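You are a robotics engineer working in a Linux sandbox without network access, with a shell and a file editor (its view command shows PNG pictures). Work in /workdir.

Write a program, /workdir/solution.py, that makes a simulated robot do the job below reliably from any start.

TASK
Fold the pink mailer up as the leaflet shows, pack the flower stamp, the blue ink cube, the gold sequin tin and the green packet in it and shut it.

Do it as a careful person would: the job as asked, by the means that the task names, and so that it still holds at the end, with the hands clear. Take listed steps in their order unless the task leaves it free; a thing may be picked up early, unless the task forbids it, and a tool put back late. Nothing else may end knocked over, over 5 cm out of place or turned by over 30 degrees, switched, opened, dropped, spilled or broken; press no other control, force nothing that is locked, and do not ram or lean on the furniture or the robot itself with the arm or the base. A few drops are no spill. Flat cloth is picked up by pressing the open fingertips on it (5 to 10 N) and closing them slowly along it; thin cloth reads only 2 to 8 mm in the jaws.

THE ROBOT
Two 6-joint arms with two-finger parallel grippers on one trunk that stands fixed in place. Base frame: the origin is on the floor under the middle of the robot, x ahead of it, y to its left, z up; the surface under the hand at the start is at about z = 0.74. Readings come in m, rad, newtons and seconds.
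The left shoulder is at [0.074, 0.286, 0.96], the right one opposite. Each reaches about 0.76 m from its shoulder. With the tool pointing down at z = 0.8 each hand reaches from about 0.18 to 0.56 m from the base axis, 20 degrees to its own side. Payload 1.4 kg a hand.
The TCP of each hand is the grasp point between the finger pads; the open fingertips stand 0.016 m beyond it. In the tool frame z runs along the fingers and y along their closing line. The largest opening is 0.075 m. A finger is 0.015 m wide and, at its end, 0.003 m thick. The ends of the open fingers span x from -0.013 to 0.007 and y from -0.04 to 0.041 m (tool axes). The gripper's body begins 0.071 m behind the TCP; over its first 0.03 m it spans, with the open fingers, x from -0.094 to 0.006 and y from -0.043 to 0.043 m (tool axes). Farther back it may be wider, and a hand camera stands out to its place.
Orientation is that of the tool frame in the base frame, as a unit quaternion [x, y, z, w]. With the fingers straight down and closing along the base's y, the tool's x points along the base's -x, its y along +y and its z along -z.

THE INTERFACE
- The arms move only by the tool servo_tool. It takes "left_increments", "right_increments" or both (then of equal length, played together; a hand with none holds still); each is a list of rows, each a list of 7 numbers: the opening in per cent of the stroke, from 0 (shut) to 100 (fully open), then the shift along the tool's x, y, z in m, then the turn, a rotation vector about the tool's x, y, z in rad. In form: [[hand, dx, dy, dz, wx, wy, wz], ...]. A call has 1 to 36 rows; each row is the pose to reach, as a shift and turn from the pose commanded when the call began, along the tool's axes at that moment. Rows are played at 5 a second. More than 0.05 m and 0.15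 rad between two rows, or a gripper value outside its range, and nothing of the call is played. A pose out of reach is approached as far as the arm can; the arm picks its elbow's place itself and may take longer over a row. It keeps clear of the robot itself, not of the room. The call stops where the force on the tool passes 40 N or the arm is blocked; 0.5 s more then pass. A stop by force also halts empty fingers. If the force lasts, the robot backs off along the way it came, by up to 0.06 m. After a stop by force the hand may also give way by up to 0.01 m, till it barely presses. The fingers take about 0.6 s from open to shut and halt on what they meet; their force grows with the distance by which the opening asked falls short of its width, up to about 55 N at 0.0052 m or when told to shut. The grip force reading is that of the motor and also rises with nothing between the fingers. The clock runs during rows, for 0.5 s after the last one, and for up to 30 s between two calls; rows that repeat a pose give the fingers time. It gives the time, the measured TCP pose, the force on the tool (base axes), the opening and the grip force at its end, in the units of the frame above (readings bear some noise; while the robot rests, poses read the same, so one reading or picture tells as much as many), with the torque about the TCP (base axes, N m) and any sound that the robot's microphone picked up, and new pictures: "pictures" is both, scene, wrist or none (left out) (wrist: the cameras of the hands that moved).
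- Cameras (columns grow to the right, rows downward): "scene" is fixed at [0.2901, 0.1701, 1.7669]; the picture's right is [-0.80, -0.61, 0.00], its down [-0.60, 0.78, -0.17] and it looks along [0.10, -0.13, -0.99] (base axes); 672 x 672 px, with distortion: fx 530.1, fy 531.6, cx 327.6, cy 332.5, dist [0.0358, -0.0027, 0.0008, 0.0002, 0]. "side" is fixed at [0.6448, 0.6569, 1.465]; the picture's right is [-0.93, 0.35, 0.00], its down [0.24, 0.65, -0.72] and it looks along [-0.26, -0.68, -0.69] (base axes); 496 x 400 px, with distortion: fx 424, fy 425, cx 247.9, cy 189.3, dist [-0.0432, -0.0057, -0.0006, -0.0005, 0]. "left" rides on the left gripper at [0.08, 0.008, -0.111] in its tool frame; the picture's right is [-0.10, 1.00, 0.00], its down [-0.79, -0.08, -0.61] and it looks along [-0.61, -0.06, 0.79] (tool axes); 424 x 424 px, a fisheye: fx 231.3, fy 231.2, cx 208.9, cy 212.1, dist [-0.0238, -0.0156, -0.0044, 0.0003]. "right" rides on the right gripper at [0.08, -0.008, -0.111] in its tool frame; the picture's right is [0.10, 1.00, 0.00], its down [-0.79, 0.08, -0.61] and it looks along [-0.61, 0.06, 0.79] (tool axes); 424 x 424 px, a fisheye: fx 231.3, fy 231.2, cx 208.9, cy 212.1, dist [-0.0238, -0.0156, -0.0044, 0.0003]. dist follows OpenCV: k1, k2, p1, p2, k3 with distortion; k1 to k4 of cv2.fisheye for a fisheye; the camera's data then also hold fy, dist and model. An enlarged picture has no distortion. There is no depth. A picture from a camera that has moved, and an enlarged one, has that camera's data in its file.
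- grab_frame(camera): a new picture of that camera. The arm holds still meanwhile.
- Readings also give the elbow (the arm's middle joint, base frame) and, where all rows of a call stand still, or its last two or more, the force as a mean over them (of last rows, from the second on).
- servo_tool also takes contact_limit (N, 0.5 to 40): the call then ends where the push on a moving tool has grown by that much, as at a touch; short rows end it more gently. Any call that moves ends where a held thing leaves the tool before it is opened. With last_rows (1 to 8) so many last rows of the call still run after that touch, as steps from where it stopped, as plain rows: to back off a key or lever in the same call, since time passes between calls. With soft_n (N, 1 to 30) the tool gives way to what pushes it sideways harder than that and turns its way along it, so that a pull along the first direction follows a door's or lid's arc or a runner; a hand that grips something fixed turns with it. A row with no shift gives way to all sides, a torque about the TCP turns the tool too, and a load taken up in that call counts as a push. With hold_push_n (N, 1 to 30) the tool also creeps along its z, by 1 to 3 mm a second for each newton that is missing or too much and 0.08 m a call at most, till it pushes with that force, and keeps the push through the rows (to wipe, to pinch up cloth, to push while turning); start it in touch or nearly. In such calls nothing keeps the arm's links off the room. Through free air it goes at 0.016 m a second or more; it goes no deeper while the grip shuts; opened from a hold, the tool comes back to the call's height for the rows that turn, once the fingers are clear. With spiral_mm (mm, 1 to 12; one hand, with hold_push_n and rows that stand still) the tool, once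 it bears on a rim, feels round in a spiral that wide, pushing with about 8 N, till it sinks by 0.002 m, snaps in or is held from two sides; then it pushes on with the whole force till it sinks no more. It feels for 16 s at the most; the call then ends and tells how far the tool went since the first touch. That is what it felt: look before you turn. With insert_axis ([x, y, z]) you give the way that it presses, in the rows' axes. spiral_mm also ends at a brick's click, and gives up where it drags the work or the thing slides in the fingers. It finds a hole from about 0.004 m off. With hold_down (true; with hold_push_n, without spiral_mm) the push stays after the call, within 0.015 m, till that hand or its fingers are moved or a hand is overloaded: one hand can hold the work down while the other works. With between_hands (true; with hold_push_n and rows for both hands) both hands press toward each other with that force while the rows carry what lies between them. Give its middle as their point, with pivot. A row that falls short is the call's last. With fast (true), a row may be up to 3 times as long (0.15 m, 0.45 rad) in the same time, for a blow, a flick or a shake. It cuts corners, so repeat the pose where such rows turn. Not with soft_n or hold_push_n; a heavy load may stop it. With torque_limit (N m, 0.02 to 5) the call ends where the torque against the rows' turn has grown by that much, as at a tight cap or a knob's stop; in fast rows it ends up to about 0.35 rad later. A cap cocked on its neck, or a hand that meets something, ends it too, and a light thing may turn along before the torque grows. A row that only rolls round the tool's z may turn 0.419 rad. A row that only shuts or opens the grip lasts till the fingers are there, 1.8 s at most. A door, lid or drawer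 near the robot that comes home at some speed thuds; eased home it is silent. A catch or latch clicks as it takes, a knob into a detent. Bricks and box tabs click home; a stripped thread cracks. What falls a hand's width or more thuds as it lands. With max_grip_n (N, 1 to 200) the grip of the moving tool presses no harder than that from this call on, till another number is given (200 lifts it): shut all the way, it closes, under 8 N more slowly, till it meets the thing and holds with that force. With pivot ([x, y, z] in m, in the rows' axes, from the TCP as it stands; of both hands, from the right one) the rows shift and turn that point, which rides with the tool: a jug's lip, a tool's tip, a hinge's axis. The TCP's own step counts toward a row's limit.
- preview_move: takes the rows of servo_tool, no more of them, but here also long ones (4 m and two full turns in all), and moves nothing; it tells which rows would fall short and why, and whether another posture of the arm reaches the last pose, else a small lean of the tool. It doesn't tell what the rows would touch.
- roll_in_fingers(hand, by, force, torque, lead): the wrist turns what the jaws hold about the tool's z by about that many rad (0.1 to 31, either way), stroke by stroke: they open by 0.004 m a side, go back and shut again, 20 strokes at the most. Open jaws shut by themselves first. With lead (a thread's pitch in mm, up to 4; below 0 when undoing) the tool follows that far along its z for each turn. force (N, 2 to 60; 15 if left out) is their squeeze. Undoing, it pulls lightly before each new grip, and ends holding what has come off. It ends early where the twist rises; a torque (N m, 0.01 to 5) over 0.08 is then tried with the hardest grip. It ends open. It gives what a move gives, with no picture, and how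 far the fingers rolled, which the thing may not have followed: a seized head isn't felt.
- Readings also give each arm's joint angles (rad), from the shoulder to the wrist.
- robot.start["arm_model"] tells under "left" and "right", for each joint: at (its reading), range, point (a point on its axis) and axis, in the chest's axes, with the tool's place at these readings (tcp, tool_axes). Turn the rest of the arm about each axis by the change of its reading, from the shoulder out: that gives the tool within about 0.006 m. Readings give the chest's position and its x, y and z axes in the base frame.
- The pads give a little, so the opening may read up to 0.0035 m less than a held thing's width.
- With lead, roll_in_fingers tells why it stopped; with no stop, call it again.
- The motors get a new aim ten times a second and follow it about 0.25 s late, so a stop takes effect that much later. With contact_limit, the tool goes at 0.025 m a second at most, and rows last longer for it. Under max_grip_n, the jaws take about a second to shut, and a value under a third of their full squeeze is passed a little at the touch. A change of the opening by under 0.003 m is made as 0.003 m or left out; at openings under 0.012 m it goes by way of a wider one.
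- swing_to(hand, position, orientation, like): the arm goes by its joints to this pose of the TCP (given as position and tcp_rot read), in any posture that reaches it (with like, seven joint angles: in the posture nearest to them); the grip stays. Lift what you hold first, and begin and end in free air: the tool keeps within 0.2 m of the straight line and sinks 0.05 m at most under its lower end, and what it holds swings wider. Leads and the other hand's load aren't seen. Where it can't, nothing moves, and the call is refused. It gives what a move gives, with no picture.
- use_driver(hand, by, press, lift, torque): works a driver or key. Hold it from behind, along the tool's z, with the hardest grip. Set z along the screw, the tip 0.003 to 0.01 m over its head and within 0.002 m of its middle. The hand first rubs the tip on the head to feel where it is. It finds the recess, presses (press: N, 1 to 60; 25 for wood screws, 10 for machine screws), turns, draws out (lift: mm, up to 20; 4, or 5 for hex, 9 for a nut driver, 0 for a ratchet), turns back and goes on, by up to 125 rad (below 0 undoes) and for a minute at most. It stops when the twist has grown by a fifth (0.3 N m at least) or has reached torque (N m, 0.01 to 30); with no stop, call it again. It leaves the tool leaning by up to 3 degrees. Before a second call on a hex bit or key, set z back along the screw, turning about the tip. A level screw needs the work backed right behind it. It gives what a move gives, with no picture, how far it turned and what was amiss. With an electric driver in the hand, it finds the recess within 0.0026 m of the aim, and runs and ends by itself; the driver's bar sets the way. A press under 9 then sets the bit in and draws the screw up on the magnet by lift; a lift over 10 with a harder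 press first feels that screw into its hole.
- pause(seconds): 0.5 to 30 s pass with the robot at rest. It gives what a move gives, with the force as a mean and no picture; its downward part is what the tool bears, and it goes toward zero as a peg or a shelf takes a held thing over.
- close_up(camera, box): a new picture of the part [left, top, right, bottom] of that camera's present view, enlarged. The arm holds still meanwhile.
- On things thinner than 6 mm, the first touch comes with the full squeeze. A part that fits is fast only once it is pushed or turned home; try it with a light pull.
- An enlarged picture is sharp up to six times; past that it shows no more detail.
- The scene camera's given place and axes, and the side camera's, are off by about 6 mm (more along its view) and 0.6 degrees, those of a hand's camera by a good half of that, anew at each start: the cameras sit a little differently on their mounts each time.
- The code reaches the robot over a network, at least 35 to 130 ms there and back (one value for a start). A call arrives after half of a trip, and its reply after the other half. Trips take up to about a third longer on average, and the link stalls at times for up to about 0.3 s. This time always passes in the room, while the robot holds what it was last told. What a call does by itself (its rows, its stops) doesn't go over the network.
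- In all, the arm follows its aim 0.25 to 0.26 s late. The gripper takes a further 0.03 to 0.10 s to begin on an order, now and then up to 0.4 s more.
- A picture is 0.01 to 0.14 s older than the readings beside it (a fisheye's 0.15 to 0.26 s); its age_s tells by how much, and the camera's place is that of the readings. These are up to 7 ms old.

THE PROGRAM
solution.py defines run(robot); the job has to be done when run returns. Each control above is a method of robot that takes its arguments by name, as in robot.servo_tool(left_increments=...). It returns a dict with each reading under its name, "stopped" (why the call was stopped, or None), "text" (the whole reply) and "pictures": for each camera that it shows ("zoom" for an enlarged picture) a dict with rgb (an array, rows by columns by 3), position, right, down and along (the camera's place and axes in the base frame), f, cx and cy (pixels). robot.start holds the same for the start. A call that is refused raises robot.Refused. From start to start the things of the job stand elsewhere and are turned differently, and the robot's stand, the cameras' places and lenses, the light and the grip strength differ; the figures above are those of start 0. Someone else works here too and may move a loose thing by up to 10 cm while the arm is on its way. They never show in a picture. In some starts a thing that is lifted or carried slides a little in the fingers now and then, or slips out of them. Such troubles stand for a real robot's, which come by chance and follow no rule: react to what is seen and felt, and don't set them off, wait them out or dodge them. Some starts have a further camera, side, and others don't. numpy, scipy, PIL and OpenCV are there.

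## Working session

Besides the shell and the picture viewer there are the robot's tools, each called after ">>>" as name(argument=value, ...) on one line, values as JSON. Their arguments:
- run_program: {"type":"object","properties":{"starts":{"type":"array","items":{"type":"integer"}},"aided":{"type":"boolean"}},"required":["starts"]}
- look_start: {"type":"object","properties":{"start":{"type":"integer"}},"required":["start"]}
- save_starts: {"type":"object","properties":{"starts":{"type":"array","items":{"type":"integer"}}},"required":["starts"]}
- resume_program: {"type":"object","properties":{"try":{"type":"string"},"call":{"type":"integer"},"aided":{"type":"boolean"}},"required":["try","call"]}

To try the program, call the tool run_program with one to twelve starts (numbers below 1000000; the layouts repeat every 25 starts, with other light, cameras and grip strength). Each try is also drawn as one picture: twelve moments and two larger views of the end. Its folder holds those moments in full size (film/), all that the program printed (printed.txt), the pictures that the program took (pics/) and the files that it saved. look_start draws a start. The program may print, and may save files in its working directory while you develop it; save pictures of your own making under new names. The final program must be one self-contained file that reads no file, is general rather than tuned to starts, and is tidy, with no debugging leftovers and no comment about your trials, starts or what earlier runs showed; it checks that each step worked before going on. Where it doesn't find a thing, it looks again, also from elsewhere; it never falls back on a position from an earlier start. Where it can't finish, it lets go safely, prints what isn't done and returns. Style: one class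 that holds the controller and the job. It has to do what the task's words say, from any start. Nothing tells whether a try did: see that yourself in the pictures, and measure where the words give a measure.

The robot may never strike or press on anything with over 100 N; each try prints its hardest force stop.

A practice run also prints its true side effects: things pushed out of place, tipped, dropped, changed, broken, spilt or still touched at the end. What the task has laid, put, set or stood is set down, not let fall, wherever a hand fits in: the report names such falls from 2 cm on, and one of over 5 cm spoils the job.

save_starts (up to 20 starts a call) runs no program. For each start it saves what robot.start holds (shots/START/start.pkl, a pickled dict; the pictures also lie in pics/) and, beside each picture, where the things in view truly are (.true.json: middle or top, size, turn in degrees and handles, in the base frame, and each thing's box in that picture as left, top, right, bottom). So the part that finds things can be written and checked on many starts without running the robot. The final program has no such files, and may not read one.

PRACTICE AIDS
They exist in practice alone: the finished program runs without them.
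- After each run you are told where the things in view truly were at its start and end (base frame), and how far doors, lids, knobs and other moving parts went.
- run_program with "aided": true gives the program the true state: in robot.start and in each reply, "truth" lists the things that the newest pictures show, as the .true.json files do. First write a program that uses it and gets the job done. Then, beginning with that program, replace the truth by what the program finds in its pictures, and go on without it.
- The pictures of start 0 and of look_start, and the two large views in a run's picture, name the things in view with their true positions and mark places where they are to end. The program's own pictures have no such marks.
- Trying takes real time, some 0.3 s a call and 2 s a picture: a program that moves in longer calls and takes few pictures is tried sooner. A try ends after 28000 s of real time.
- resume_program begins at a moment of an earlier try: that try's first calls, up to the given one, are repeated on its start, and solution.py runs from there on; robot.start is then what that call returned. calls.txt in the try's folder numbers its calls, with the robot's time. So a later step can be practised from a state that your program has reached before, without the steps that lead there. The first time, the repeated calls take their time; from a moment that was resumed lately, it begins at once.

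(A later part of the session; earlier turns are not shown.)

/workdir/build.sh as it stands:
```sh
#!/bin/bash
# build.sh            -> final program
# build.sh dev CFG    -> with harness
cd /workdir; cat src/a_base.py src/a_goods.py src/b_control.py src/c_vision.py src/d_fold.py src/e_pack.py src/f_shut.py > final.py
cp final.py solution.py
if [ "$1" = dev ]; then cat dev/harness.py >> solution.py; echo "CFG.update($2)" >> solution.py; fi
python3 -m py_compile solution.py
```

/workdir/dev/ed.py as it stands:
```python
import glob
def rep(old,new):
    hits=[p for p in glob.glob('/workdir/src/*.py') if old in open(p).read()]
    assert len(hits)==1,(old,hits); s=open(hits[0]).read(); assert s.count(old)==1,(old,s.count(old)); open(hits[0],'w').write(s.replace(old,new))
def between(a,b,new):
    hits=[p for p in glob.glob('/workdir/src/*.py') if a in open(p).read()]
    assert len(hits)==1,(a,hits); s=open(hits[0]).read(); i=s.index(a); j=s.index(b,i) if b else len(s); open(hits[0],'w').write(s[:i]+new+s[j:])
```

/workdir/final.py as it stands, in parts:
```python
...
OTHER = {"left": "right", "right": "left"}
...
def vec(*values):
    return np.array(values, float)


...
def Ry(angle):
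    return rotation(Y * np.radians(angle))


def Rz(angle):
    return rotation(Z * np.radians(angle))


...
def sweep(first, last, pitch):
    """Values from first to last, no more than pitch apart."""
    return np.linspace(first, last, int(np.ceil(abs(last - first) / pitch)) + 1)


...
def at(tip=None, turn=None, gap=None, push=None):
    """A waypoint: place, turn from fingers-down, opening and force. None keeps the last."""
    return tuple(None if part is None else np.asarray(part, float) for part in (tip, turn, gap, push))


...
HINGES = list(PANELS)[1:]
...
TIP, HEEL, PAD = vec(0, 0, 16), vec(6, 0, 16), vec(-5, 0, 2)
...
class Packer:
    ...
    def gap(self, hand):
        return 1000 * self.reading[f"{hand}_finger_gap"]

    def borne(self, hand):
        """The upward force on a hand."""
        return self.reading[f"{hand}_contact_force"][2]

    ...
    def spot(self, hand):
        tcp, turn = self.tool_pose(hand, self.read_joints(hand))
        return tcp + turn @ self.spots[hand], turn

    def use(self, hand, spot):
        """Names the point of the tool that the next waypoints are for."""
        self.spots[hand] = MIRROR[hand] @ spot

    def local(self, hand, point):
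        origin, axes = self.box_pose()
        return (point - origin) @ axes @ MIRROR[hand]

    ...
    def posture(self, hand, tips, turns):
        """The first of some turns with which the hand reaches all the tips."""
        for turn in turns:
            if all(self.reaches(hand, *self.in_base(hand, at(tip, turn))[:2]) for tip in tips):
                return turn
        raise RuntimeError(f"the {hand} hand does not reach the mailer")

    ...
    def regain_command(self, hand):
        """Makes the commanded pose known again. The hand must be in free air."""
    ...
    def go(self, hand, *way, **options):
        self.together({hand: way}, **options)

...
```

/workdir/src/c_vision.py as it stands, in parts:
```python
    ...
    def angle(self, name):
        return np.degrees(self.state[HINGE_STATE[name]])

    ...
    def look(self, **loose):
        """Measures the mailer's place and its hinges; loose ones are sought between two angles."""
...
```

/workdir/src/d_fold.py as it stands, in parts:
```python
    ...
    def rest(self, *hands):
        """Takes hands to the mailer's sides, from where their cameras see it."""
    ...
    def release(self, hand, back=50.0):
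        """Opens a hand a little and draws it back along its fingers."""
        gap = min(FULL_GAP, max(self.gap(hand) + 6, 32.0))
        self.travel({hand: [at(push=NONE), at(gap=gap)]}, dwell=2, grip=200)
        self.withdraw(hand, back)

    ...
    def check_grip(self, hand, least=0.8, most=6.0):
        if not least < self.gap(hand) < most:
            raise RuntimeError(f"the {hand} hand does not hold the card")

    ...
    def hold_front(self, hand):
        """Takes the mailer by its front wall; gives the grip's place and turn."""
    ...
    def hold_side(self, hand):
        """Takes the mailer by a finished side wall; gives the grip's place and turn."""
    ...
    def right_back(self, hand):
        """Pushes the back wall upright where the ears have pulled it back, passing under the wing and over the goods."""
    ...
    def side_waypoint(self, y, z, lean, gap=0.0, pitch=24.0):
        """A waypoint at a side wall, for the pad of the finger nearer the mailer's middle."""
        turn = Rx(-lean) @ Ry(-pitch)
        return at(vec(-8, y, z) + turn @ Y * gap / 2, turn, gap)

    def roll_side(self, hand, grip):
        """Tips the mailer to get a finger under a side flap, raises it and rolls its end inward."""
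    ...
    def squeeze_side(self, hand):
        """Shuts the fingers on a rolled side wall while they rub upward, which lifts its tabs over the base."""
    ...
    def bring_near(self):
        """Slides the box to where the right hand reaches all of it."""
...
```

```bash
cd /workdir && for r in runs/11[38]_start* runs/121_start*; do echo -n "$(basename $r): "; awk '/^== 5/{f=1} /^== 9/{f=0} f' $r/log.txt | grep "  look" | grep -o "[LR][FB]E=[0-9-]*\|back=[0-9]*" | tr '\n' ' '; awk '/^== 7/{f=1} /^== 9/{f=0} f' $r/log.txt | grep "squeeze_side" | grep -o "gap=[0-9.]* G=[0-9]*" | awk -F'[= ]' '$2<13{printf "(%s,%s) ",$2,$4}'; echo; done
```

```text
113_start1000: back=81 LFE=100 LBE=99 back=69 RFE=93 RBE=94 back=70 back=89 
113_start1001: back=80 LFE=93 LBE=99 back=69 RFE=92 RBE=95 back=69 back=89 
113_start1002: back=80 LFE=97 LBE=97 back=69 RFE=95 RBE=94 back=69 back=88 
113_start1003: back=80 LFE=93 LBE=92 back=67 RFE=92 RBE=94 back=67 back=89 
113_start1004: back=82 LFE=98 LBE=89 back=71 RFE=95 RBE=97 back=71 
113_start1005: back=81 LFE=94 LBE=100 back=68 RFE=95 RBE=94 back=69 back=88 
113_start1006: back=79 LFE=99 LBE=82 back=67 RFE=90 RBE=93 back=67 back=90 
113_start1008: back=80 LFE=95 LBE=99 back=68 RFE=94 RBE=96 back=68 back=88 
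113_start1009: back=81 LFE=94 LBE=99 back=70 RFE=91 RBE=66 back=70 back=91 
113_start1010: back=81 LFE=92 LBE=95 back=70 RFE=95 RBE=95 back=70 back=90 
113_start1018: back=64 LFE=97 LBE=96 back=61 RFE=95 RBE=96 back=62 back=90 
113_start1024: back=80 LFE=99 LBE=100 back=69 RFE=92 RBE=88 back=69 back=88 
118_start2004: back=81 LFE=87 LBE=99 back=69 RFE=91 RBE=95 back=69 back=89 
118_start2007: back=82 LFE=92 LBE=82 back=69 RFE=90 RBE=66 back=70 back=89 
118_start2011: back=81 LFE=93 LBE=77 back=67 RFE=88 RBE=86 back=68 back=89 
118_start2012: back=81 LFE=97 LBE=101 back=70 RFE=90 RBE=93 back=70 back=89 
118_start2013: back=81 LFE=93 LBE=95 back=71 RFE=95 RBE=71 back=71 back=90 
118_start2014: back=80 LFE=93 LBE=94 back=69 RFE=95 RBE=66 back=69 back=89 
118_start2015: back=80 LFE=89 LBE=94 back=69 RFE=96 RBE=96 back=69 back=90 
118_start2016: back=80 LFE=96 LBE=77 back=68 RFE=91 RBE=70 back=69 back=89 
118_start2017: back=82 LFE=93 LBE=99 back=69 RFE=94 RBE=95 back=70 back=89 
118_start2018: back=65 LFE=98 LBE=94 back=61 RFE=95 RBE=98 back=62 back=82 back=81 back=81 
118_start2019: back=80 LFE=96 LBE=97 back=67 RFE=97 RBE=67 back=68 back=89 
118_start2020: back=81 LFE=91 LBE=86 back=69 RFE=91 RBE=96 back=70 back=89 
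121_start3000: back=81 LFE=97 LBE=99 back=69 RFE=95 RBE=97 back=70 back=89 (8.5,55) (8.6,56) 
121_start3001: back=80 LFE=93 LBE=94 back=69 RFE=95 RBE=94 back=70 back=89 (8.7,38) (8.7,51) 
121_start3002: back=80 LFE=97 LBE=97 back=66 RFE=95 RBE=95 back=67 back=88 back=89 back=89 back=89 (8.4,58) (8.7,58) (8.7,52) (8.7,58) (8.7,52) 
121_start3003: back=81 LFE=99 LBE=98 back=68 RFE=94 RBE=66 back=68 back=86 back=86 back=88 (8.6,28) (8.3,40) 
121_start3005: back=80 LFE=94 LBE=77 back=68 RFE=95 RBE=94 back=69 back=89 (8.4,58) (8.6,58) 
121_start3006: back=83 LFE=99 LBE=100 back=71 RFE=95 RBE=71 back=71 back=90 (8.4,52) (8.7,59) 
121_start3009: back=80 LFE=92 LBE=97 back=68 RFE=95 RBE=92 back=69 back=88 (8.4,56) (8.7,55) 
121_start3018: back=80 LFE=96 LBE=77 back=68 RFE=86 RBE=94 back=68 back=89 (8.7,39) (8.7,42) 
121_start3021: back=80 LFE=97 LBE=100 back=68 RFE=93 RBE=95 back=69 back=90 (8.5,48) (8.8,54) 
121_start3022: back=79 LFE=92 LBE=77 back=69 RFE=95 RBE=92 back=69 back=89 (8.5,52) (8.7,57) 
121_start3023: back=81 LFE=93 LBE=100 back=68 RFE=94 RBE=66 back=69 back=88 (8.5,53) (8.8,36) 
121_start3024: back=81 LFE=90 LBE=94 back=69 RFE=94 RBE=93 back=70 back=88 (8.5,51) (8.6,51) 
```

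```bash
cd /workdir && for r in runs/121_start*; do echo -n "$(basename $r): "; awk '/^== 7/{f=1} /^== 9/{f=0} f' $r/log.txt | grep -A2 "squeeze_side.*gap=[0-9]\." | grep -o "gap=[0-9.]* G=[0-9]*" | awk -F'[= ]' '$2<13{printf "(%s,%s) ",$2,$4}'; awk '/^== 7/{f=1} /^== 9/{f=0} f' $r/log.txt | grep -A1 "heard" | grep -o "[a-z_]* [lr] tip.*gap" | sed 's/tip=.*F=//' | tr '\n' ' '; echo; done; grep -h "pinch\|tighten" runs/121_start300[0-3]/log.txt | grep -o "^#[0-9]* \|pinch.. \|tighten.. \|gap=.* G=[0-9]*" | paste - - - | head -50
```

```text
121_start3000: (8.5,55) (9.0,17) (9.0,17) (8.6,56) (9.0,18) (9.0,18) draw_down r [-4.5 -2.1 18. ] gap draw_down l [-4.4  2.8 17.3] gap 
121_start3001: (8.7,38) (9.1,17) (9.1,17) (8.7,51) (9.1,17) (9.1,17) draw_down r [-4.1 -3.5 15.9] gap draw_down l [-4.6  2.1 18. ] gap 
121_start3002: (8.4,58) (9.0,15) (9.0,15) (8.7,58) (9.0,15) (9.0,14) (8.7,52) (9.3,14) (9.3,14) (8.7,58) (9.3,15) (9.3,15) (8.7,52) (9.3,14) (9.3,14) draw_down r [-1.2 -1.7 12.8] gap draw_down l [-4.1  1.2 16.2] gap 
121_start3003: (8.6,28) (8.6,28) (8.6,27) (8.3,40) (8.3,40) (8.3,40) 
121_start3005: (8.4,58) (9.0,15) (9.0,15) (8.6,58) (9.0,14) (9.0,14) draw_down r [-3.  -2.3 17.1] gap draw_down l [-3.7  1.1 15.9] gap 
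121_start3006: (8.4,52) (9.1,14) (9.1,15) (8.7,59) (9.1,15) (9.1,14) draw_down r [-3.1 -0.7 16.4] gap draw_down l [-3.4  2.3 15. ] gap 
121_start3009: (8.4,56) (9.0,17) (9.0,18) (8.7,55) (9.0,17) (9.0,17) draw_down r [-3.2 -2.9 16.1] gap draw_down l [-5.7  1.9 16. ] gap 
121_start3018: (8.7,39) (8.7,16) (8.7,17) (8.7,42) (9.1,16) (9.1,15) draw_down r [-4.8 -3.2 16.5] gap draw_down l [-3.7  2.7 16.3] gap 
121_start3021: (8.5,48) (9.0,18) (9.0,18) (8.8,54) (9.0,18) (9.0,17) draw_down r [-4.1 -3.  17. ] gap draw_down l [-5.   2.5 16.6] gap 
121_start3022: (8.5,52) (9.0,14) (9.0,14) (8.7,57) (9.2,14) (9.2,14) draw_down r [-3.7 -2.2 15.6] gap draw_down l [-5.5  0.7 19.4] gap 
121_start3023: (8.5,53) (8.8,16) (8.8,16) (8.8,36) (8.8,37) (8.8,37) draw_down r [-3.9 -3.2 18.4] gap press_top l [ 1.1 -0.3  3.9] gap 
121_start3024: (8.5,51) (9.0,17) (9.0,17) (8.6,51) (9.1,17) (9.0,17) draw_down r [-4.3 -1.9 19.3] gap draw_down l [-5.6  3.2 20. ] gap 
#70 	pinch l 	gap=2.6 G=17
#101 	tighten l 	gap=2.2 G=55
#139 	pinch r 	gap=2.5 G=28
#162 	pinch l 	gap=2.4 G=28
#185 	pinch l 	gap=2.4 G=29
#232 	pinch r 	gap=8.9 G=35
#277 	pinch r 	gap=8.9 G=36
#445 	pinch l 	gap=2.5 G=34
#461 	pinch r 	gap=2.4 G=33
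#485 	pinch l 	gap=2.3 G=34
#70 	pinch l 	gap=2.7 G=17
#100 	tighten l 	gap=2.3 G=51
#140 	pinch r 	gap=2.3 G=32
#163 	pinch l 	gap=2.3 G=31
#186 	pinch l 	gap=2.3 G=31
#233 	pinch r 	gap=8.7 G=34
#279 	pinch r 	gap=8.7 G=31
#467 	pinch l 	gap=2.7 G=40
#483 	pinch r 	gap=2.3 G=51
#507 	pinch l 	gap=2.3 G=51
#71 	pinch l 	gap=2.5 G=15
#103 	tighten l 	gap=2.2 G=59
#142 	pinch r 	gap=2.5 G=30
#165 	pinch l 	gap=2.5 G=31
#188 	pinch l 	gap=2.5 G=30
#236 	pinch r 	gap=9.0 G=35
#276 	pinch r 	gap=9.0 G=28
#315 	pinch r 	gap=9.0 G=35
#354 	pinch r 	gap=9.0 G=35
#71 	pinch l 	gap=2.9 G=11
#103 	tighten l 	gap=2.2 G=55
#142 	pinch r 	gap=2.5 G=29
#165 	pinch l 	gap=2.5 G=28
#188 	pinch l 	gap=2.5 G=29
#242 	pinch l 	gap=2.5 G=28
#273 	pinch l 	gap=2.5 G=29
#322 	pinch l 	gap=2.5 G=29
```

```bash
cd /workdir && python3 - <<'E'
exec(open('/workdir/dev/ed.py').read())
between('    def squeeze_side(self, hand):','    def bring_near(self):','''    def squeeze_side(self, hand):
        """Shuts the fingers on a rolled side wall while they rub upward, which lifts its tabs over the base."""
        for _ in range(3):
            self.go(hand, self.side_waypoint(80.8, 22, 0, 30), step=8, dwell=1, grip=200)
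            self.go(hand, *(self.side_waypoint(*pad, 0, gap) for pad, gap in
                            [((82.8, 27), 25), ((84.8, 32), 20), ((86.8, 36), 16), ((89.8, 39), 10), ((93.8, 40), 0)]),
                    dwell=3, grip=55)
            if self.gap(hand) < 12:
                break
            self.go(hand, self.side_waypoint(78.8, 40, 0, 32), dwell=1, grip=200)
        self.check_grip(hand, 5, 12)

    def draw_down(self, hand, clicks):
        """Draws a squeezed side wall down into its slots, with a light grip."""
        def height():
            return self.local(hand, self.spot(hand)[0])[2]

        start = height()
        # The gripper leaves small changes out, so it is eased from its full squeeze.
        for grip in (200, 14):
            self.go(hand, self.side_waypoint(93.8, start, 0), dwell=3, grip=grip)
        for z in sweep(start - 3, start - 24, 3):
            if self.clicks >= clicks + 2 or self.borne(hand) > 24:
                break
            self.go(hand, self.side_waypoint(93.8, z, 0), dwell=1)
        self.go(hand, self.side_waypoint(93.8, height(), 0), dwell=1)

    def lock_side(self, hand):
        """Brings a rolled side wall's tabs home and lets go of it; gives the wall's y as it was felt."""
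        clicks = self.clicks
        for _ in range(3):
            self.squeeze_side(hand)
            self.draw_down(hand, clicks)
            wall = self.local(hand, self.spot(hand)[0])[1]
            self.go(hand, self.side_waypoint(wall - 15, 20, 0, 30), dwell=2, grip=200)
            if self.clicks > clicks:
                self.locked |= {"front", "back", *(name for name in HINGES if hand in name and "wing" not in name)}
                self.go(hand, self.side_waypoint(wall - 15, 100, 0, 30))
                self.regain_command(hand)
                return wall
        raise RuntimeError(f"the {hand} wall's tabs did not click")

    def press_top(self, hand, wall):
        """Presses a side wall's top down level, with the fingertips' edge across it."""
        place = vec(-4, wall - 3, 0)
        self.use(hand, TIP)
        turn = self.posture(hand, (place + 55 * Z, place + 100 * Z), (Ry(-pitch) @ Rz(-90) for pitch in sweep(4, 44, 4)))
        self.go(hand, at(place + 100 * Z, turn, 0), at(place + 76 * Z))
        for z in sweep(68, 44, 3):
            self.go(hand, at(place + z * Z), dwell=1)
            if self.borne(hand) > 22:
                break
        self.go(hand, at(place + 100 * Z))

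    def fold_side(self, hand):
        holder = OTHER[hand]
        if f"{hand}_inner" not in self.locked:
            grip = self.hold_side(holder) if self.locked else self.hold_front(holder)
            self.look(back=(56, 100))
            if self.angle("back") < 84:
                self.right_back(hand)
            self.roll_side(hand, grip)
            self.press_top(hand, self.lock_side(hand))
            self.rest(hand)
            self.release(holder, 70)
            self.rest(holder)
        self.look()

''')
E
cat > dev/exp40.py <<'E'
class Dev(Dev):
    def call(s,name,**kw):
        r=super().call(name,**kw)
        if name=='servo_tool' and 'out of reach' in r['text']:
            print('TEXT',r['text'][:700])
            print('PREVIEW',s.robot.preview_move(**{k:v for k,v in kw.items() if 'increments' in k})['text'][:900])
            print({k:v for k,v in r.items() if 'elbow' in k or 'position' in k})
        return r
E
cat exp.sh; ./exp.sh dev/exp40.py "resume=[('121_start3002',8),('121_start3003',7)],stop=9,loud=True"
```

```text
#!/bin/bash
# exp.sh FILE CFG
cd /workdir; ./build.sh dev "$2"; cat $1 >> solution.py; python3 -m py_compile solution.py
```

>>> resume_program(try="121_start3002", call=234, aided=true)

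```text
start 3002: the program ran to its end; ended at 450 s after 46 calls; force stops 0; side effects: none; picture: runs/122_start3002/film.png
truly, at the start (base frame, m): pink mailer middle [0.369, 0.15, 0.741], turned -109.0 degrees; flower stamp middle [0.366, -0.232, 0.757], turned -55.0 degrees; pink mailer inside top [0.373, 0.149, 0.743], turned -109.0 degrees; blue ink cube middle [0.43, -0.197, 0.757], turned -69.0 degrees; gold sequin tin middle [0.495, -0.161, 0.757], turned -61.0 degrees; green packet middle [0.559, -0.126, 0.757], turned -57.0 degrees; pink mailer right front ear middle [0.243, 0.064, 0.741], turned to -0.0 degrees (shut 90.0, open 0.0); pink mailer right outer wall middle [0.327, 0.027, 0.741], turned to 0.0 degrees (shut 90.0, open 0.0); pink mailer front wall middle [0.281, 0.18, 0.741], turned to 0.0 degrees (shut 90.0, open 0.0); pink mailer right wall top middle [0.316, -0.006, 0.741], turned to 0.0 degrees (shut 90.0, open 0.0); pink mailer right inner wall middle [0.305, -0.038, 0.741], turned to 0.0 degrees (shut 90.0, open 0.0); pink mailer right back ear middle [0.416, 0.005, 0.741], turned to 0.0 degrees (shut 90.0, open 0.0); swap goods board middle [0.462, -0.179, 0.744], turned -61.0 degrees; pink mailer back wall middle [0.457, 0.12, 0.741], turned to -0.0 degrees (shut 90.0, open 0.0); pink mailer left front ear middle [0.321, 0.296, 0.741], turned to -0.0 degrees (shut 90.0, open 0.0); pink mailer left outer wall middle [0.41, 0.273, 0.741], turned to 0.0 degrees (shut 90.0, open 0.0)
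truly, at the end (base frame, m): pink mailer middle [0.414, 0.177, 0.741], turned -86.0 degrees; flower stamp middle [0.366, -0.232, 0.757], turned -55.0 degrees; pink mailer inside top [0.418, 0.177, 0.743], turned -86.0 degrees; blue ink cube middle [0.43, -0.197, 0.757], turned -69.0 degrees; gold sequin tin middle [0.495, -0.161, 0.757], turned -61.0 degrees; green packet middle [0.559, -0.126, 0.757], turned -57.0 degrees; pink mailer left wall top middle [0.408, 0.272, 0.805], turned to 79.8 degrees (shut 90.0, open 0.0); pink mailer right lid wing middle [0.51, 0.073, 0.86], turned to 0.3 degrees (shut 90.0, open 0.0); pink mailer left lid wing middle [0.494, 0.294, 0.86], turned to 1.6 degrees (shut 90.0, open 0.0); pink mailer right wall top middle [0.421, 0.082, 0.805], turned to 88.4 degrees (shut 90.0, open 0.0); pink mailer left outer wall middle [0.407, 0.275, 0.773], turned to 89.6 degrees (shut 90.0, open 0.0); pink mailer right outer wall middle [0.421, 0.079, 0.773], turned to 89.6 degrees (shut 90.0, open 0.0); pink mailer left inner wall middle [0.408, 0.268, 0.775], turned to 99.5 degrees (shut 90.0, open 0.0); pink mailer left front ear middle [0.374, 0.27, 0.772], turned to 89.6 degrees (shut 90.0, open 0.0); pink mailer right inner wall middle [0.421, 0.086, 0.774], turned to 91.0 degrees (shut 90.0, open 0.0); pink mailer left back ear middle [0.442, 0.274, 0.772], turned to 89.5 degrees (shut 90.0, open 0.0)
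truly, parts that move: pink mailer right front ear turns from 90 (shut) to 0 (open) degrees: -0 at the start, -64.7 to 151.6 on the way, 89.5 at the end; pink mailer right outer wall turns from 90 (shut) to 0 (open) degrees: 0 at the start, -14.8 to 90.4 on the way, 89.6 at the end; pink mailer front wall turns from 90 (shut) to 0 (open) degrees: 0 at the start, 0 to 156.8 on the way, 89.8 at the end; pink mailer right wall top turns from 90 (shut) to 0 (open) degrees: 0 at the start, -0.3 to 99.5 on the way, 88.4 at the end; pink mailer right inner wall turns from 90 (shut) to 0 (open) degrees: 0 at the start, 0 to 108.6 on the way, 91 at the end; pink mailer right back ear turns from 90 (shut) to 0 (open) degrees: 0 at the start, -67.9 to 148.6 on the way, 89.5 at the end; pink mailer back wall turns from 90 (shut) to 0 (open) degrees: -0 at the start, -0.1 to 92.2 on the way, 89.1 at the end; pink mailer left front ear turns from 90 (shut) to 0 (open) degrees: -0 at the start, -64.7 to 159.3 on the way, 89.6 at the end
: [0.0, 0.0, 0.03]
left_finger_gap: 0.0047
left_grasp_force: 0.1
left_joint angles: [0.215, 0.309, 0.0, 1.963, 0.695, 1.6, -0.941]
left_elbow: [0.158, 0.2791, 1.212]
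left hand out of reach, approached as far as the arm can: row 13 (row 13: the arm would meet the other arm; short by 0.001 m and 0.07 rad)
right_position: [0.4069, 0.0979, 0.795]
right_tcp_rot: [-0.06, 0.969, 0.026, 0.237]
right_contact_force: [0.5, 0.7, 8.1]
right_torque: [-0.05, 0.0, 0.01]
right_finger_gap: 0.009
right_grasp_force: 27.0
right_joint angles: [0.899, 0.939, 0.0, 1.215, 0.618, 
PREVIEW left hand would fall short: row 1, 2, 3, 4, 5, 6, 7, 8, 9, 10, 11, 12, 13, 14, 15, 16 (row 1: the arm would meet the other arm; short by 0.0 m and 0.105 rad; no clear posture reaches the last pose from here)
{'left_position': [0.4028, 0.2665, 0.859], 'left_elbow': [0.158, 0.2791, 1.212], 'right_position': [0.4069, 0.0979, 0.795], 'right_elbow': [0.2052, -0.1181, 1.1159], 'chest position': [-0.0001, 0.0, 0.96]}
Trouble with the left wall: a pose was out of reach.
TEXT t: 436.8
left_position: [0.4004, 0.2676, 0.8791]
left_tcp_rot: [0.543, 0.835, 0.045, 0.076]
left_contact_force: [0.9, 0.5, 0.1]
left_torque: [-0.03, -0.02, 0.02]
left_finger_gap: 0.0319
left_grasp_force: 0.0
left_joint angles: [0.213, 0.269, 0.0, 1.93, 0.77, 1.6, -0.941]
left_elbow: [0.1479, 0.2812, 1.2149]
left hand out of reach, approached as far as the arm can: row 2 (row 2: the arm would meet the other arm; short by 0.005 m and 0.0 rad)
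right_position: [0.4069, 0.0978, 0.7949]
right_tcp_rot: [-0.06, 0.969, 0.026, 0.237]
right_contact_force: [0.2, 0.9, 7.5]
right_torque: [-0.02, 0.02, -0.03]
right_finger_gap: 0.009
right_grasp_force: 28.0
right_joint angles: [0.899, 0.939, 0.0, 1.215, 0.6
PREVIEW left hand would fall short: row 2, 3 (row 2: the arm would meet the other arm; short by 0.025 m and 0.0 rad; no clear posture reaches the last pose from here; it does with the tool turned by [-0.105, 0.244, -0.017] rad about the base axes)
{'left_position': [0.4004, 0.2676, 0.8791], 'left_elbow': [0.1479, 0.2812, 1.2149], 'right_position': [0.4069, 0.0978, 0.7949], 'right_elbow': [0.2052, -0.1181, 1.1159], 'chest position': [-0.0001, 0.0, 0.96]}
While letting go: a pose was out of reach.
  look15 #275 share=0.85 box=[401.6 181.9   4.2] d=[-12.4   4.9   0.2] tilt=0.0 LO=90/90 LT=90/80 LI=90/100
  look16 #278 share=0.86 box=[402.  181.9   4.2] d=[-12.    4.9   0.2] tilt=0.0 LT=90/80 LI=90/100
== 9 bringing the box near @278 t=449.3 real=105
```

```bash
cd /workdir && python3 - <<'E'
exec(open('/workdir/dev/ed.py').read())
between('    def fold_side(self, hand):','    def bring_near(self):','''    def fold_side(self, hand):
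        holder, wall = OTHER[hand], 95.0
        if f"{hand}_inner" not in self.locked:
            grip = self.hold_side(holder) if self.locked else self.hold_front(holder)
            self.look(back=(56, 100))
            if self.angle("back") < 84:
                self.right_back(hand)
            self.roll_side(hand, grip)
            wall = self.lock_side(hand)
            self.release(holder, 70)
            self.rest(holder)
        self.press_top(hand, wall)
        self.rest(hand)
        self.look()

''')
E
./exp.sh dev/exp40.py "resume=[('121_start3002',8),('121_start3003',7)],stop=9,loud=True"
```

```text
(no output)
```

>>> resume_program(try="121_start3002", call=234, aided=true)

```text
start 3002: the program ran to its end; ended at 454 s after 45 calls; force stops 0; side effects: none; picture: runs/123_start3002/film.png
truly, at the start (base frame, m): pink mailer middle [0.369, 0.15, 0.741], turned -109.0 degrees; flower stamp middle [0.366, -0.232, 0.757], turned -55.0 degrees; pink mailer inside top [0.373, 0.149, 0.743], turned -109.0 degrees; blue ink cube middle [0.43, -0.197, 0.757], turned -69.0 degrees; gold sequin tin middle [0.495, -0.161, 0.757], turned -61.0 degrees; green packet middle [0.559, -0.126, 0.757], turned -57.0 degrees; pink mailer right front ear middle [0.243, 0.064, 0.741], turned to -0.0 degrees (shut 90.0, open 0.0); pink mailer right outer wall middle [0.327, 0.027, 0.741], turned to 0.0 degrees (shut 90.0, open 0.0); pink mailer front wall middle [0.281, 0.18, 0.741], turned to 0.0 degrees (shut 90.0, open 0.0); pink mailer right wall top middle [0.316, -0.006, 0.741], turned to 0.0 degrees (shut 90.0, open 0.0); pink mailer right inner wall middle [0.305, -0.038, 0.741], turned to 0.0 degrees (shut 90.0, open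 0.0); pink mailer right back ear middle [0.416, 0.005, 0.741], turned to 0.0 degrees (shut 90.0, open 0.0); swap goods board middle [0.462, -0.179, 0.744], turned -61.0 degrees; pink mailer back wall middle [0.457, 0.12, 0.741], turned to -0.0 degrees (shut 90.0, open 0.0); pink mailer left front ear middle [0.321, 0.296, 0.741], turned to -0.0 degrees (shut 90.0, open 0.0); pink mailer left outer wall middle [0.41, 0.273, 0.741], turned to 0.0 degrees (shut 90.0, open 0.0)
truly, at the end (base frame, m): pink mailer middle [0.44, 0.132, 0.742], turned -83.0 degrees; flower stamp middle [0.366, -0.232, 0.757], turned -55.0 degrees; pink mailer inside top [0.444, 0.133, 0.743], turned -83.0 degrees; blue ink cube middle [0.43, -0.197, 0.757], turned -69.0 degrees; gold sequin tin middle [0.495, -0.161, 0.757], turned -61.0 degrees; green packet middle [0.559, -0.126, 0.757], turned -57.0 degrees; pink mailer right wall top middle [0.452, 0.038, 0.805], turned to 88.5 degrees (shut 90.0, open 0.0); pink mailer right outer wall middle [0.452, 0.034, 0.773], turned to 89.6 degrees (shut 90.0, open 0.0); pink mailer right lid wing middle [0.542, 0.034, 0.859], turned to 0.3 degrees (shut 90.0, open 0.0); pink mailer right inner wall middle [0.451, 0.042, 0.774], turned to 90.8 degrees (shut 90.0, open 0.0); pink mailer left wall top middle [0.428, 0.227, 0.804], turned to 94.9 degrees (shut 90.0, open 0.0); pink mailer left lid wing middle [0.514, 0.253, 0.86], turned to 1.6 degrees (shut 90.0, open 0.0); pink mailer left outer wall middle [0.427, 0.23, 0.773], turned to 89.6 degrees (shut 90.0, open 0.0); pink mailer left front ear middle [0.394, 0.222, 0.772], turned to 89.5 degrees (shut 90.0, open 0.0); pink mailer left inner wall middle [0.428, 0.223, 0.773], turned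 to 85.5 degrees (shut 90.0, open 0.0); pink mailer front wall middle [0.378, 0.124, 0.773], turned to 89.3 degrees (shut 90.0, open 0.0)
truly, parts that move: pink mailer right front ear turns from 90 (shut) to 0 (open) degrees: -0 at the start, -0 to 90 on the way, 89.5 at the end; pink mailer right outer wall turns from 90 (shut) to 0 (open) degrees: 0 at the start, 0 to 90.4 on the way, 89.6 at the end; pink mailer front wall turns from 90 (shut) to 0 (open) degrees: 0 at the start, 0 to 89.9 on the way, 89.3 at the end; pink mailer right wall top turns from 90 (shut) to 0 (open) degrees: 0 at the start, 0 to 89.7 on the way, 88.5 at the end; pink mailer right inner wall turns from 90 (shut) to 0 (open) degrees: 0 at the start, 0 to 91 on the way, 90.8 at the end; pink mailer right back ear turns from 90 (shut) to 0 (open) degrees: 0 at the start, 0 to 0 on the way, 0 at the end; pink mailer back wall turns from 90 (shut) to 0 (open) degrees: -0 at the start, -0 to 89.1 on the way, 89.1 at the end; pink mailer left front ear turns from 90 (shut) to 0 (open) degrees: -0 at the start, -0 to 93.1 on the way, 89.5 at the end
resumed 121_start3002 8
== 8 the left wall @234 t=386.4 real=0
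  look14 #241 share=0.82 box=[404.8 179.8   4.3] d=[-14.2   3.8   0.3] tilt=0.0 back=88/88
  look15 #279 share=0.86 box=[426.2 137.1   7.4] d=[-13.8   5.1   0.4] tilt=0.0 
== 9 bringing the box near @279 t=453.4 real=111
```

>>> resume_program(try="121_start3003", call=186, aided=true)

```text
start 3003: the program ran to its end; ended at 464 s after 109 calls; force stops 0; side effects: none; picture: runs/124_start3003/film.png
truly, at the start (base frame, m): pink mailer middle [0.431, 0.226, 0.741], turned -117.0 degrees; flower stamp middle [0.371, -0.163, 0.757], turned -94.0 degrees; pink mailer inside top [0.434, 0.224, 0.743], turned -117.0 degrees; blue ink cube middle [0.442, -0.176, 0.757], turned -108.0 degrees; gold sequin tin middle [0.515, -0.19, 0.757], turned -100.0 degrees; green packet middle [0.587, -0.203, 0.757], turned -96.0 degrees; pink mailer right front ear middle [0.293, 0.159, 0.741], turned to -0.0 degrees (shut 90.0, open 0.0); pink mailer right outer wall middle [0.371, 0.11, 0.741], turned to 0.0 degrees (shut 90.0, open 0.0); pink mailer front wall middle [0.348, 0.268, 0.741], turned to 0.0 degrees (shut 90.0, open 0.0); pink mailer right wall top middle [0.355, 0.079, 0.741], turned to 0.0 degrees (shut 90.0, open 0.0); swap goods board middle [0.479, -0.183, 0.744], turned -100.0 degrees; pink mailer right inner wall middle [0.34, 0.049, 0.741], turned to 0.0 degrees (shut 90.0, open 0.0); pink mailer right back ear middle [0.456, 0.075, 0.741], turned to 0.0 degrees (shut 90.0, open 0.0); pink mailer back wall middle [0.514, 0.183, 0.741], turned to -0.0 degrees (shut 90.0, open 0.0); pink mailer left front ear middle [0.405, 0.377, 0.741], turned to -0.0 degrees (shut 90.0, open 0.0); pink mailer left outer wall middle [0.49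, 0.342, 0.741], turned to 0.0 degrees (shut 90.0, open 0.0)
truly, at the end (base frame, m): pink mailer middle [0.423, 0.142, 0.741], turned -83.0 degrees; flower stamp middle [0.371, -0.163, 0.757], turned -94.0 degrees; pink mailer inside top [0.427, 0.142, 0.743], turned -83.0 degrees; blue ink cube middle [0.442, -0.176, 0.757], turned -108.0 degrees; gold sequin tin middle [0.515, -0.19, 0.757], turned -100.0 degrees; green packet middle [0.587, -0.203, 0.757], turned -96.0 degrees; pink mailer right wall top middle [0.434, 0.047, 0.805], turned to 89.4 degrees (shut 90.0, open 0.0); pink mailer right lid wing middle [0.524, 0.042, 0.859], turned to 0.2 degrees (shut 90.0, open 0.0); pink mailer right outer wall middle [0.434, 0.044, 0.773], turned to 89.6 degrees (shut 90.0, open 0.0); pink mailer right front ear middle [0.4, 0.043, 0.772], turned to 89.5 degrees (shut 90.0, open 0.0); pink mailer right inner wall middle [0.433, 0.051, 0.774], turned to 90.0 degrees (shut 90.0, open 0.0); pink mailer right back ear middle [0.468, 0.051, 0.772], turned to 89.5 degrees (shut 90.0, open 0.0); pink mailer left lid wing middle [0.498, 0.261, 0.859], turned to 3.3 degrees (shut 90.0, open 0.0); pink mailer left wall top middle [0.412, 0.236, 0.804], turned to 93.8 degrees (shut 90.0, open 0.0); pink mailer left outer wall middle [0.412, 0.24, 0.773], turned to 89.6 degrees (shut 90.0, open 0.0); pink mailer left front ear middle [0.378, 0.232, 0.772], turned to 89.5 degrees (shut 90.0, open 0.0)
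truly, parts that move: pink mailer right front ear turns from 90 (shut) to 0 (open) degrees: -0 at the start, -64.5 to 150.4 on the way, 89.5 at the end; pink mailer right outer wall turns from 90 (shut) to 0 (open) degrees: 0 at the start, -14.1 to 90.4 on the way, 89.6 at the end; pink mailer front wall turns from 90 (shut) to 0 (open) degrees: 0 at the start, -0.1 to 156.7 on the way, 90.3 at the end; pink mailer right wall top turns from 90 (shut) to 0 (open) degrees: 0 at the start, -0.2 to 98.8 on the way, 89.4 at the end; pink mailer right inner wall turns from 90 (shut) to 0 (open) degrees: 0 at the start, -0.1 to 109.7 on the way, 90 at the end; pink mailer right back ear turns from 90 (shut) to 0 (open) degrees: 0 at the start, -69.8 to 146.6 on the way, 89.5 at the end; pink mailer back wall turns from 90 (shut) to 0 (open) degrees: -0 at the start, -0.1 to 92.2 on the way, 89.2 at the end; pink mailer left front ear turns from 90 (shut) to 0 (open) degrees: -0 at the start, -64.5 to 157 on the way, 89.5 at the end
resumed 121_start3003 7
== 7 the right wall @186 t=309.5 real=0
  look12 #193 share=0.87 box=[412.5 191.9   3. ] d=[-1.5  1.9 -0. ] tilt=0.0 back=68/68 LFE=99/92 LBE=98/89 RBE=64/86
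  look13 #250 share=0.83 box=[409.7 189.7   3.2] d=[-0.3  1.7  0.2] tilt=0.0 LFE=101/92
== 8 the left wall @250 t=397.4 real=146
  look14 #257 share=0.78 box=[409.1 188.3   3. ] d=[-0.9  2.3 -0. ] tilt=0.0 back=89/88
  look15 #295 share=0.86 box=[422.6 143.7   6.2] d=[-0.4  1.7 -0.8] tilt=0.0 
== 9 bringing the box near @295 t=463.6 real=248
```

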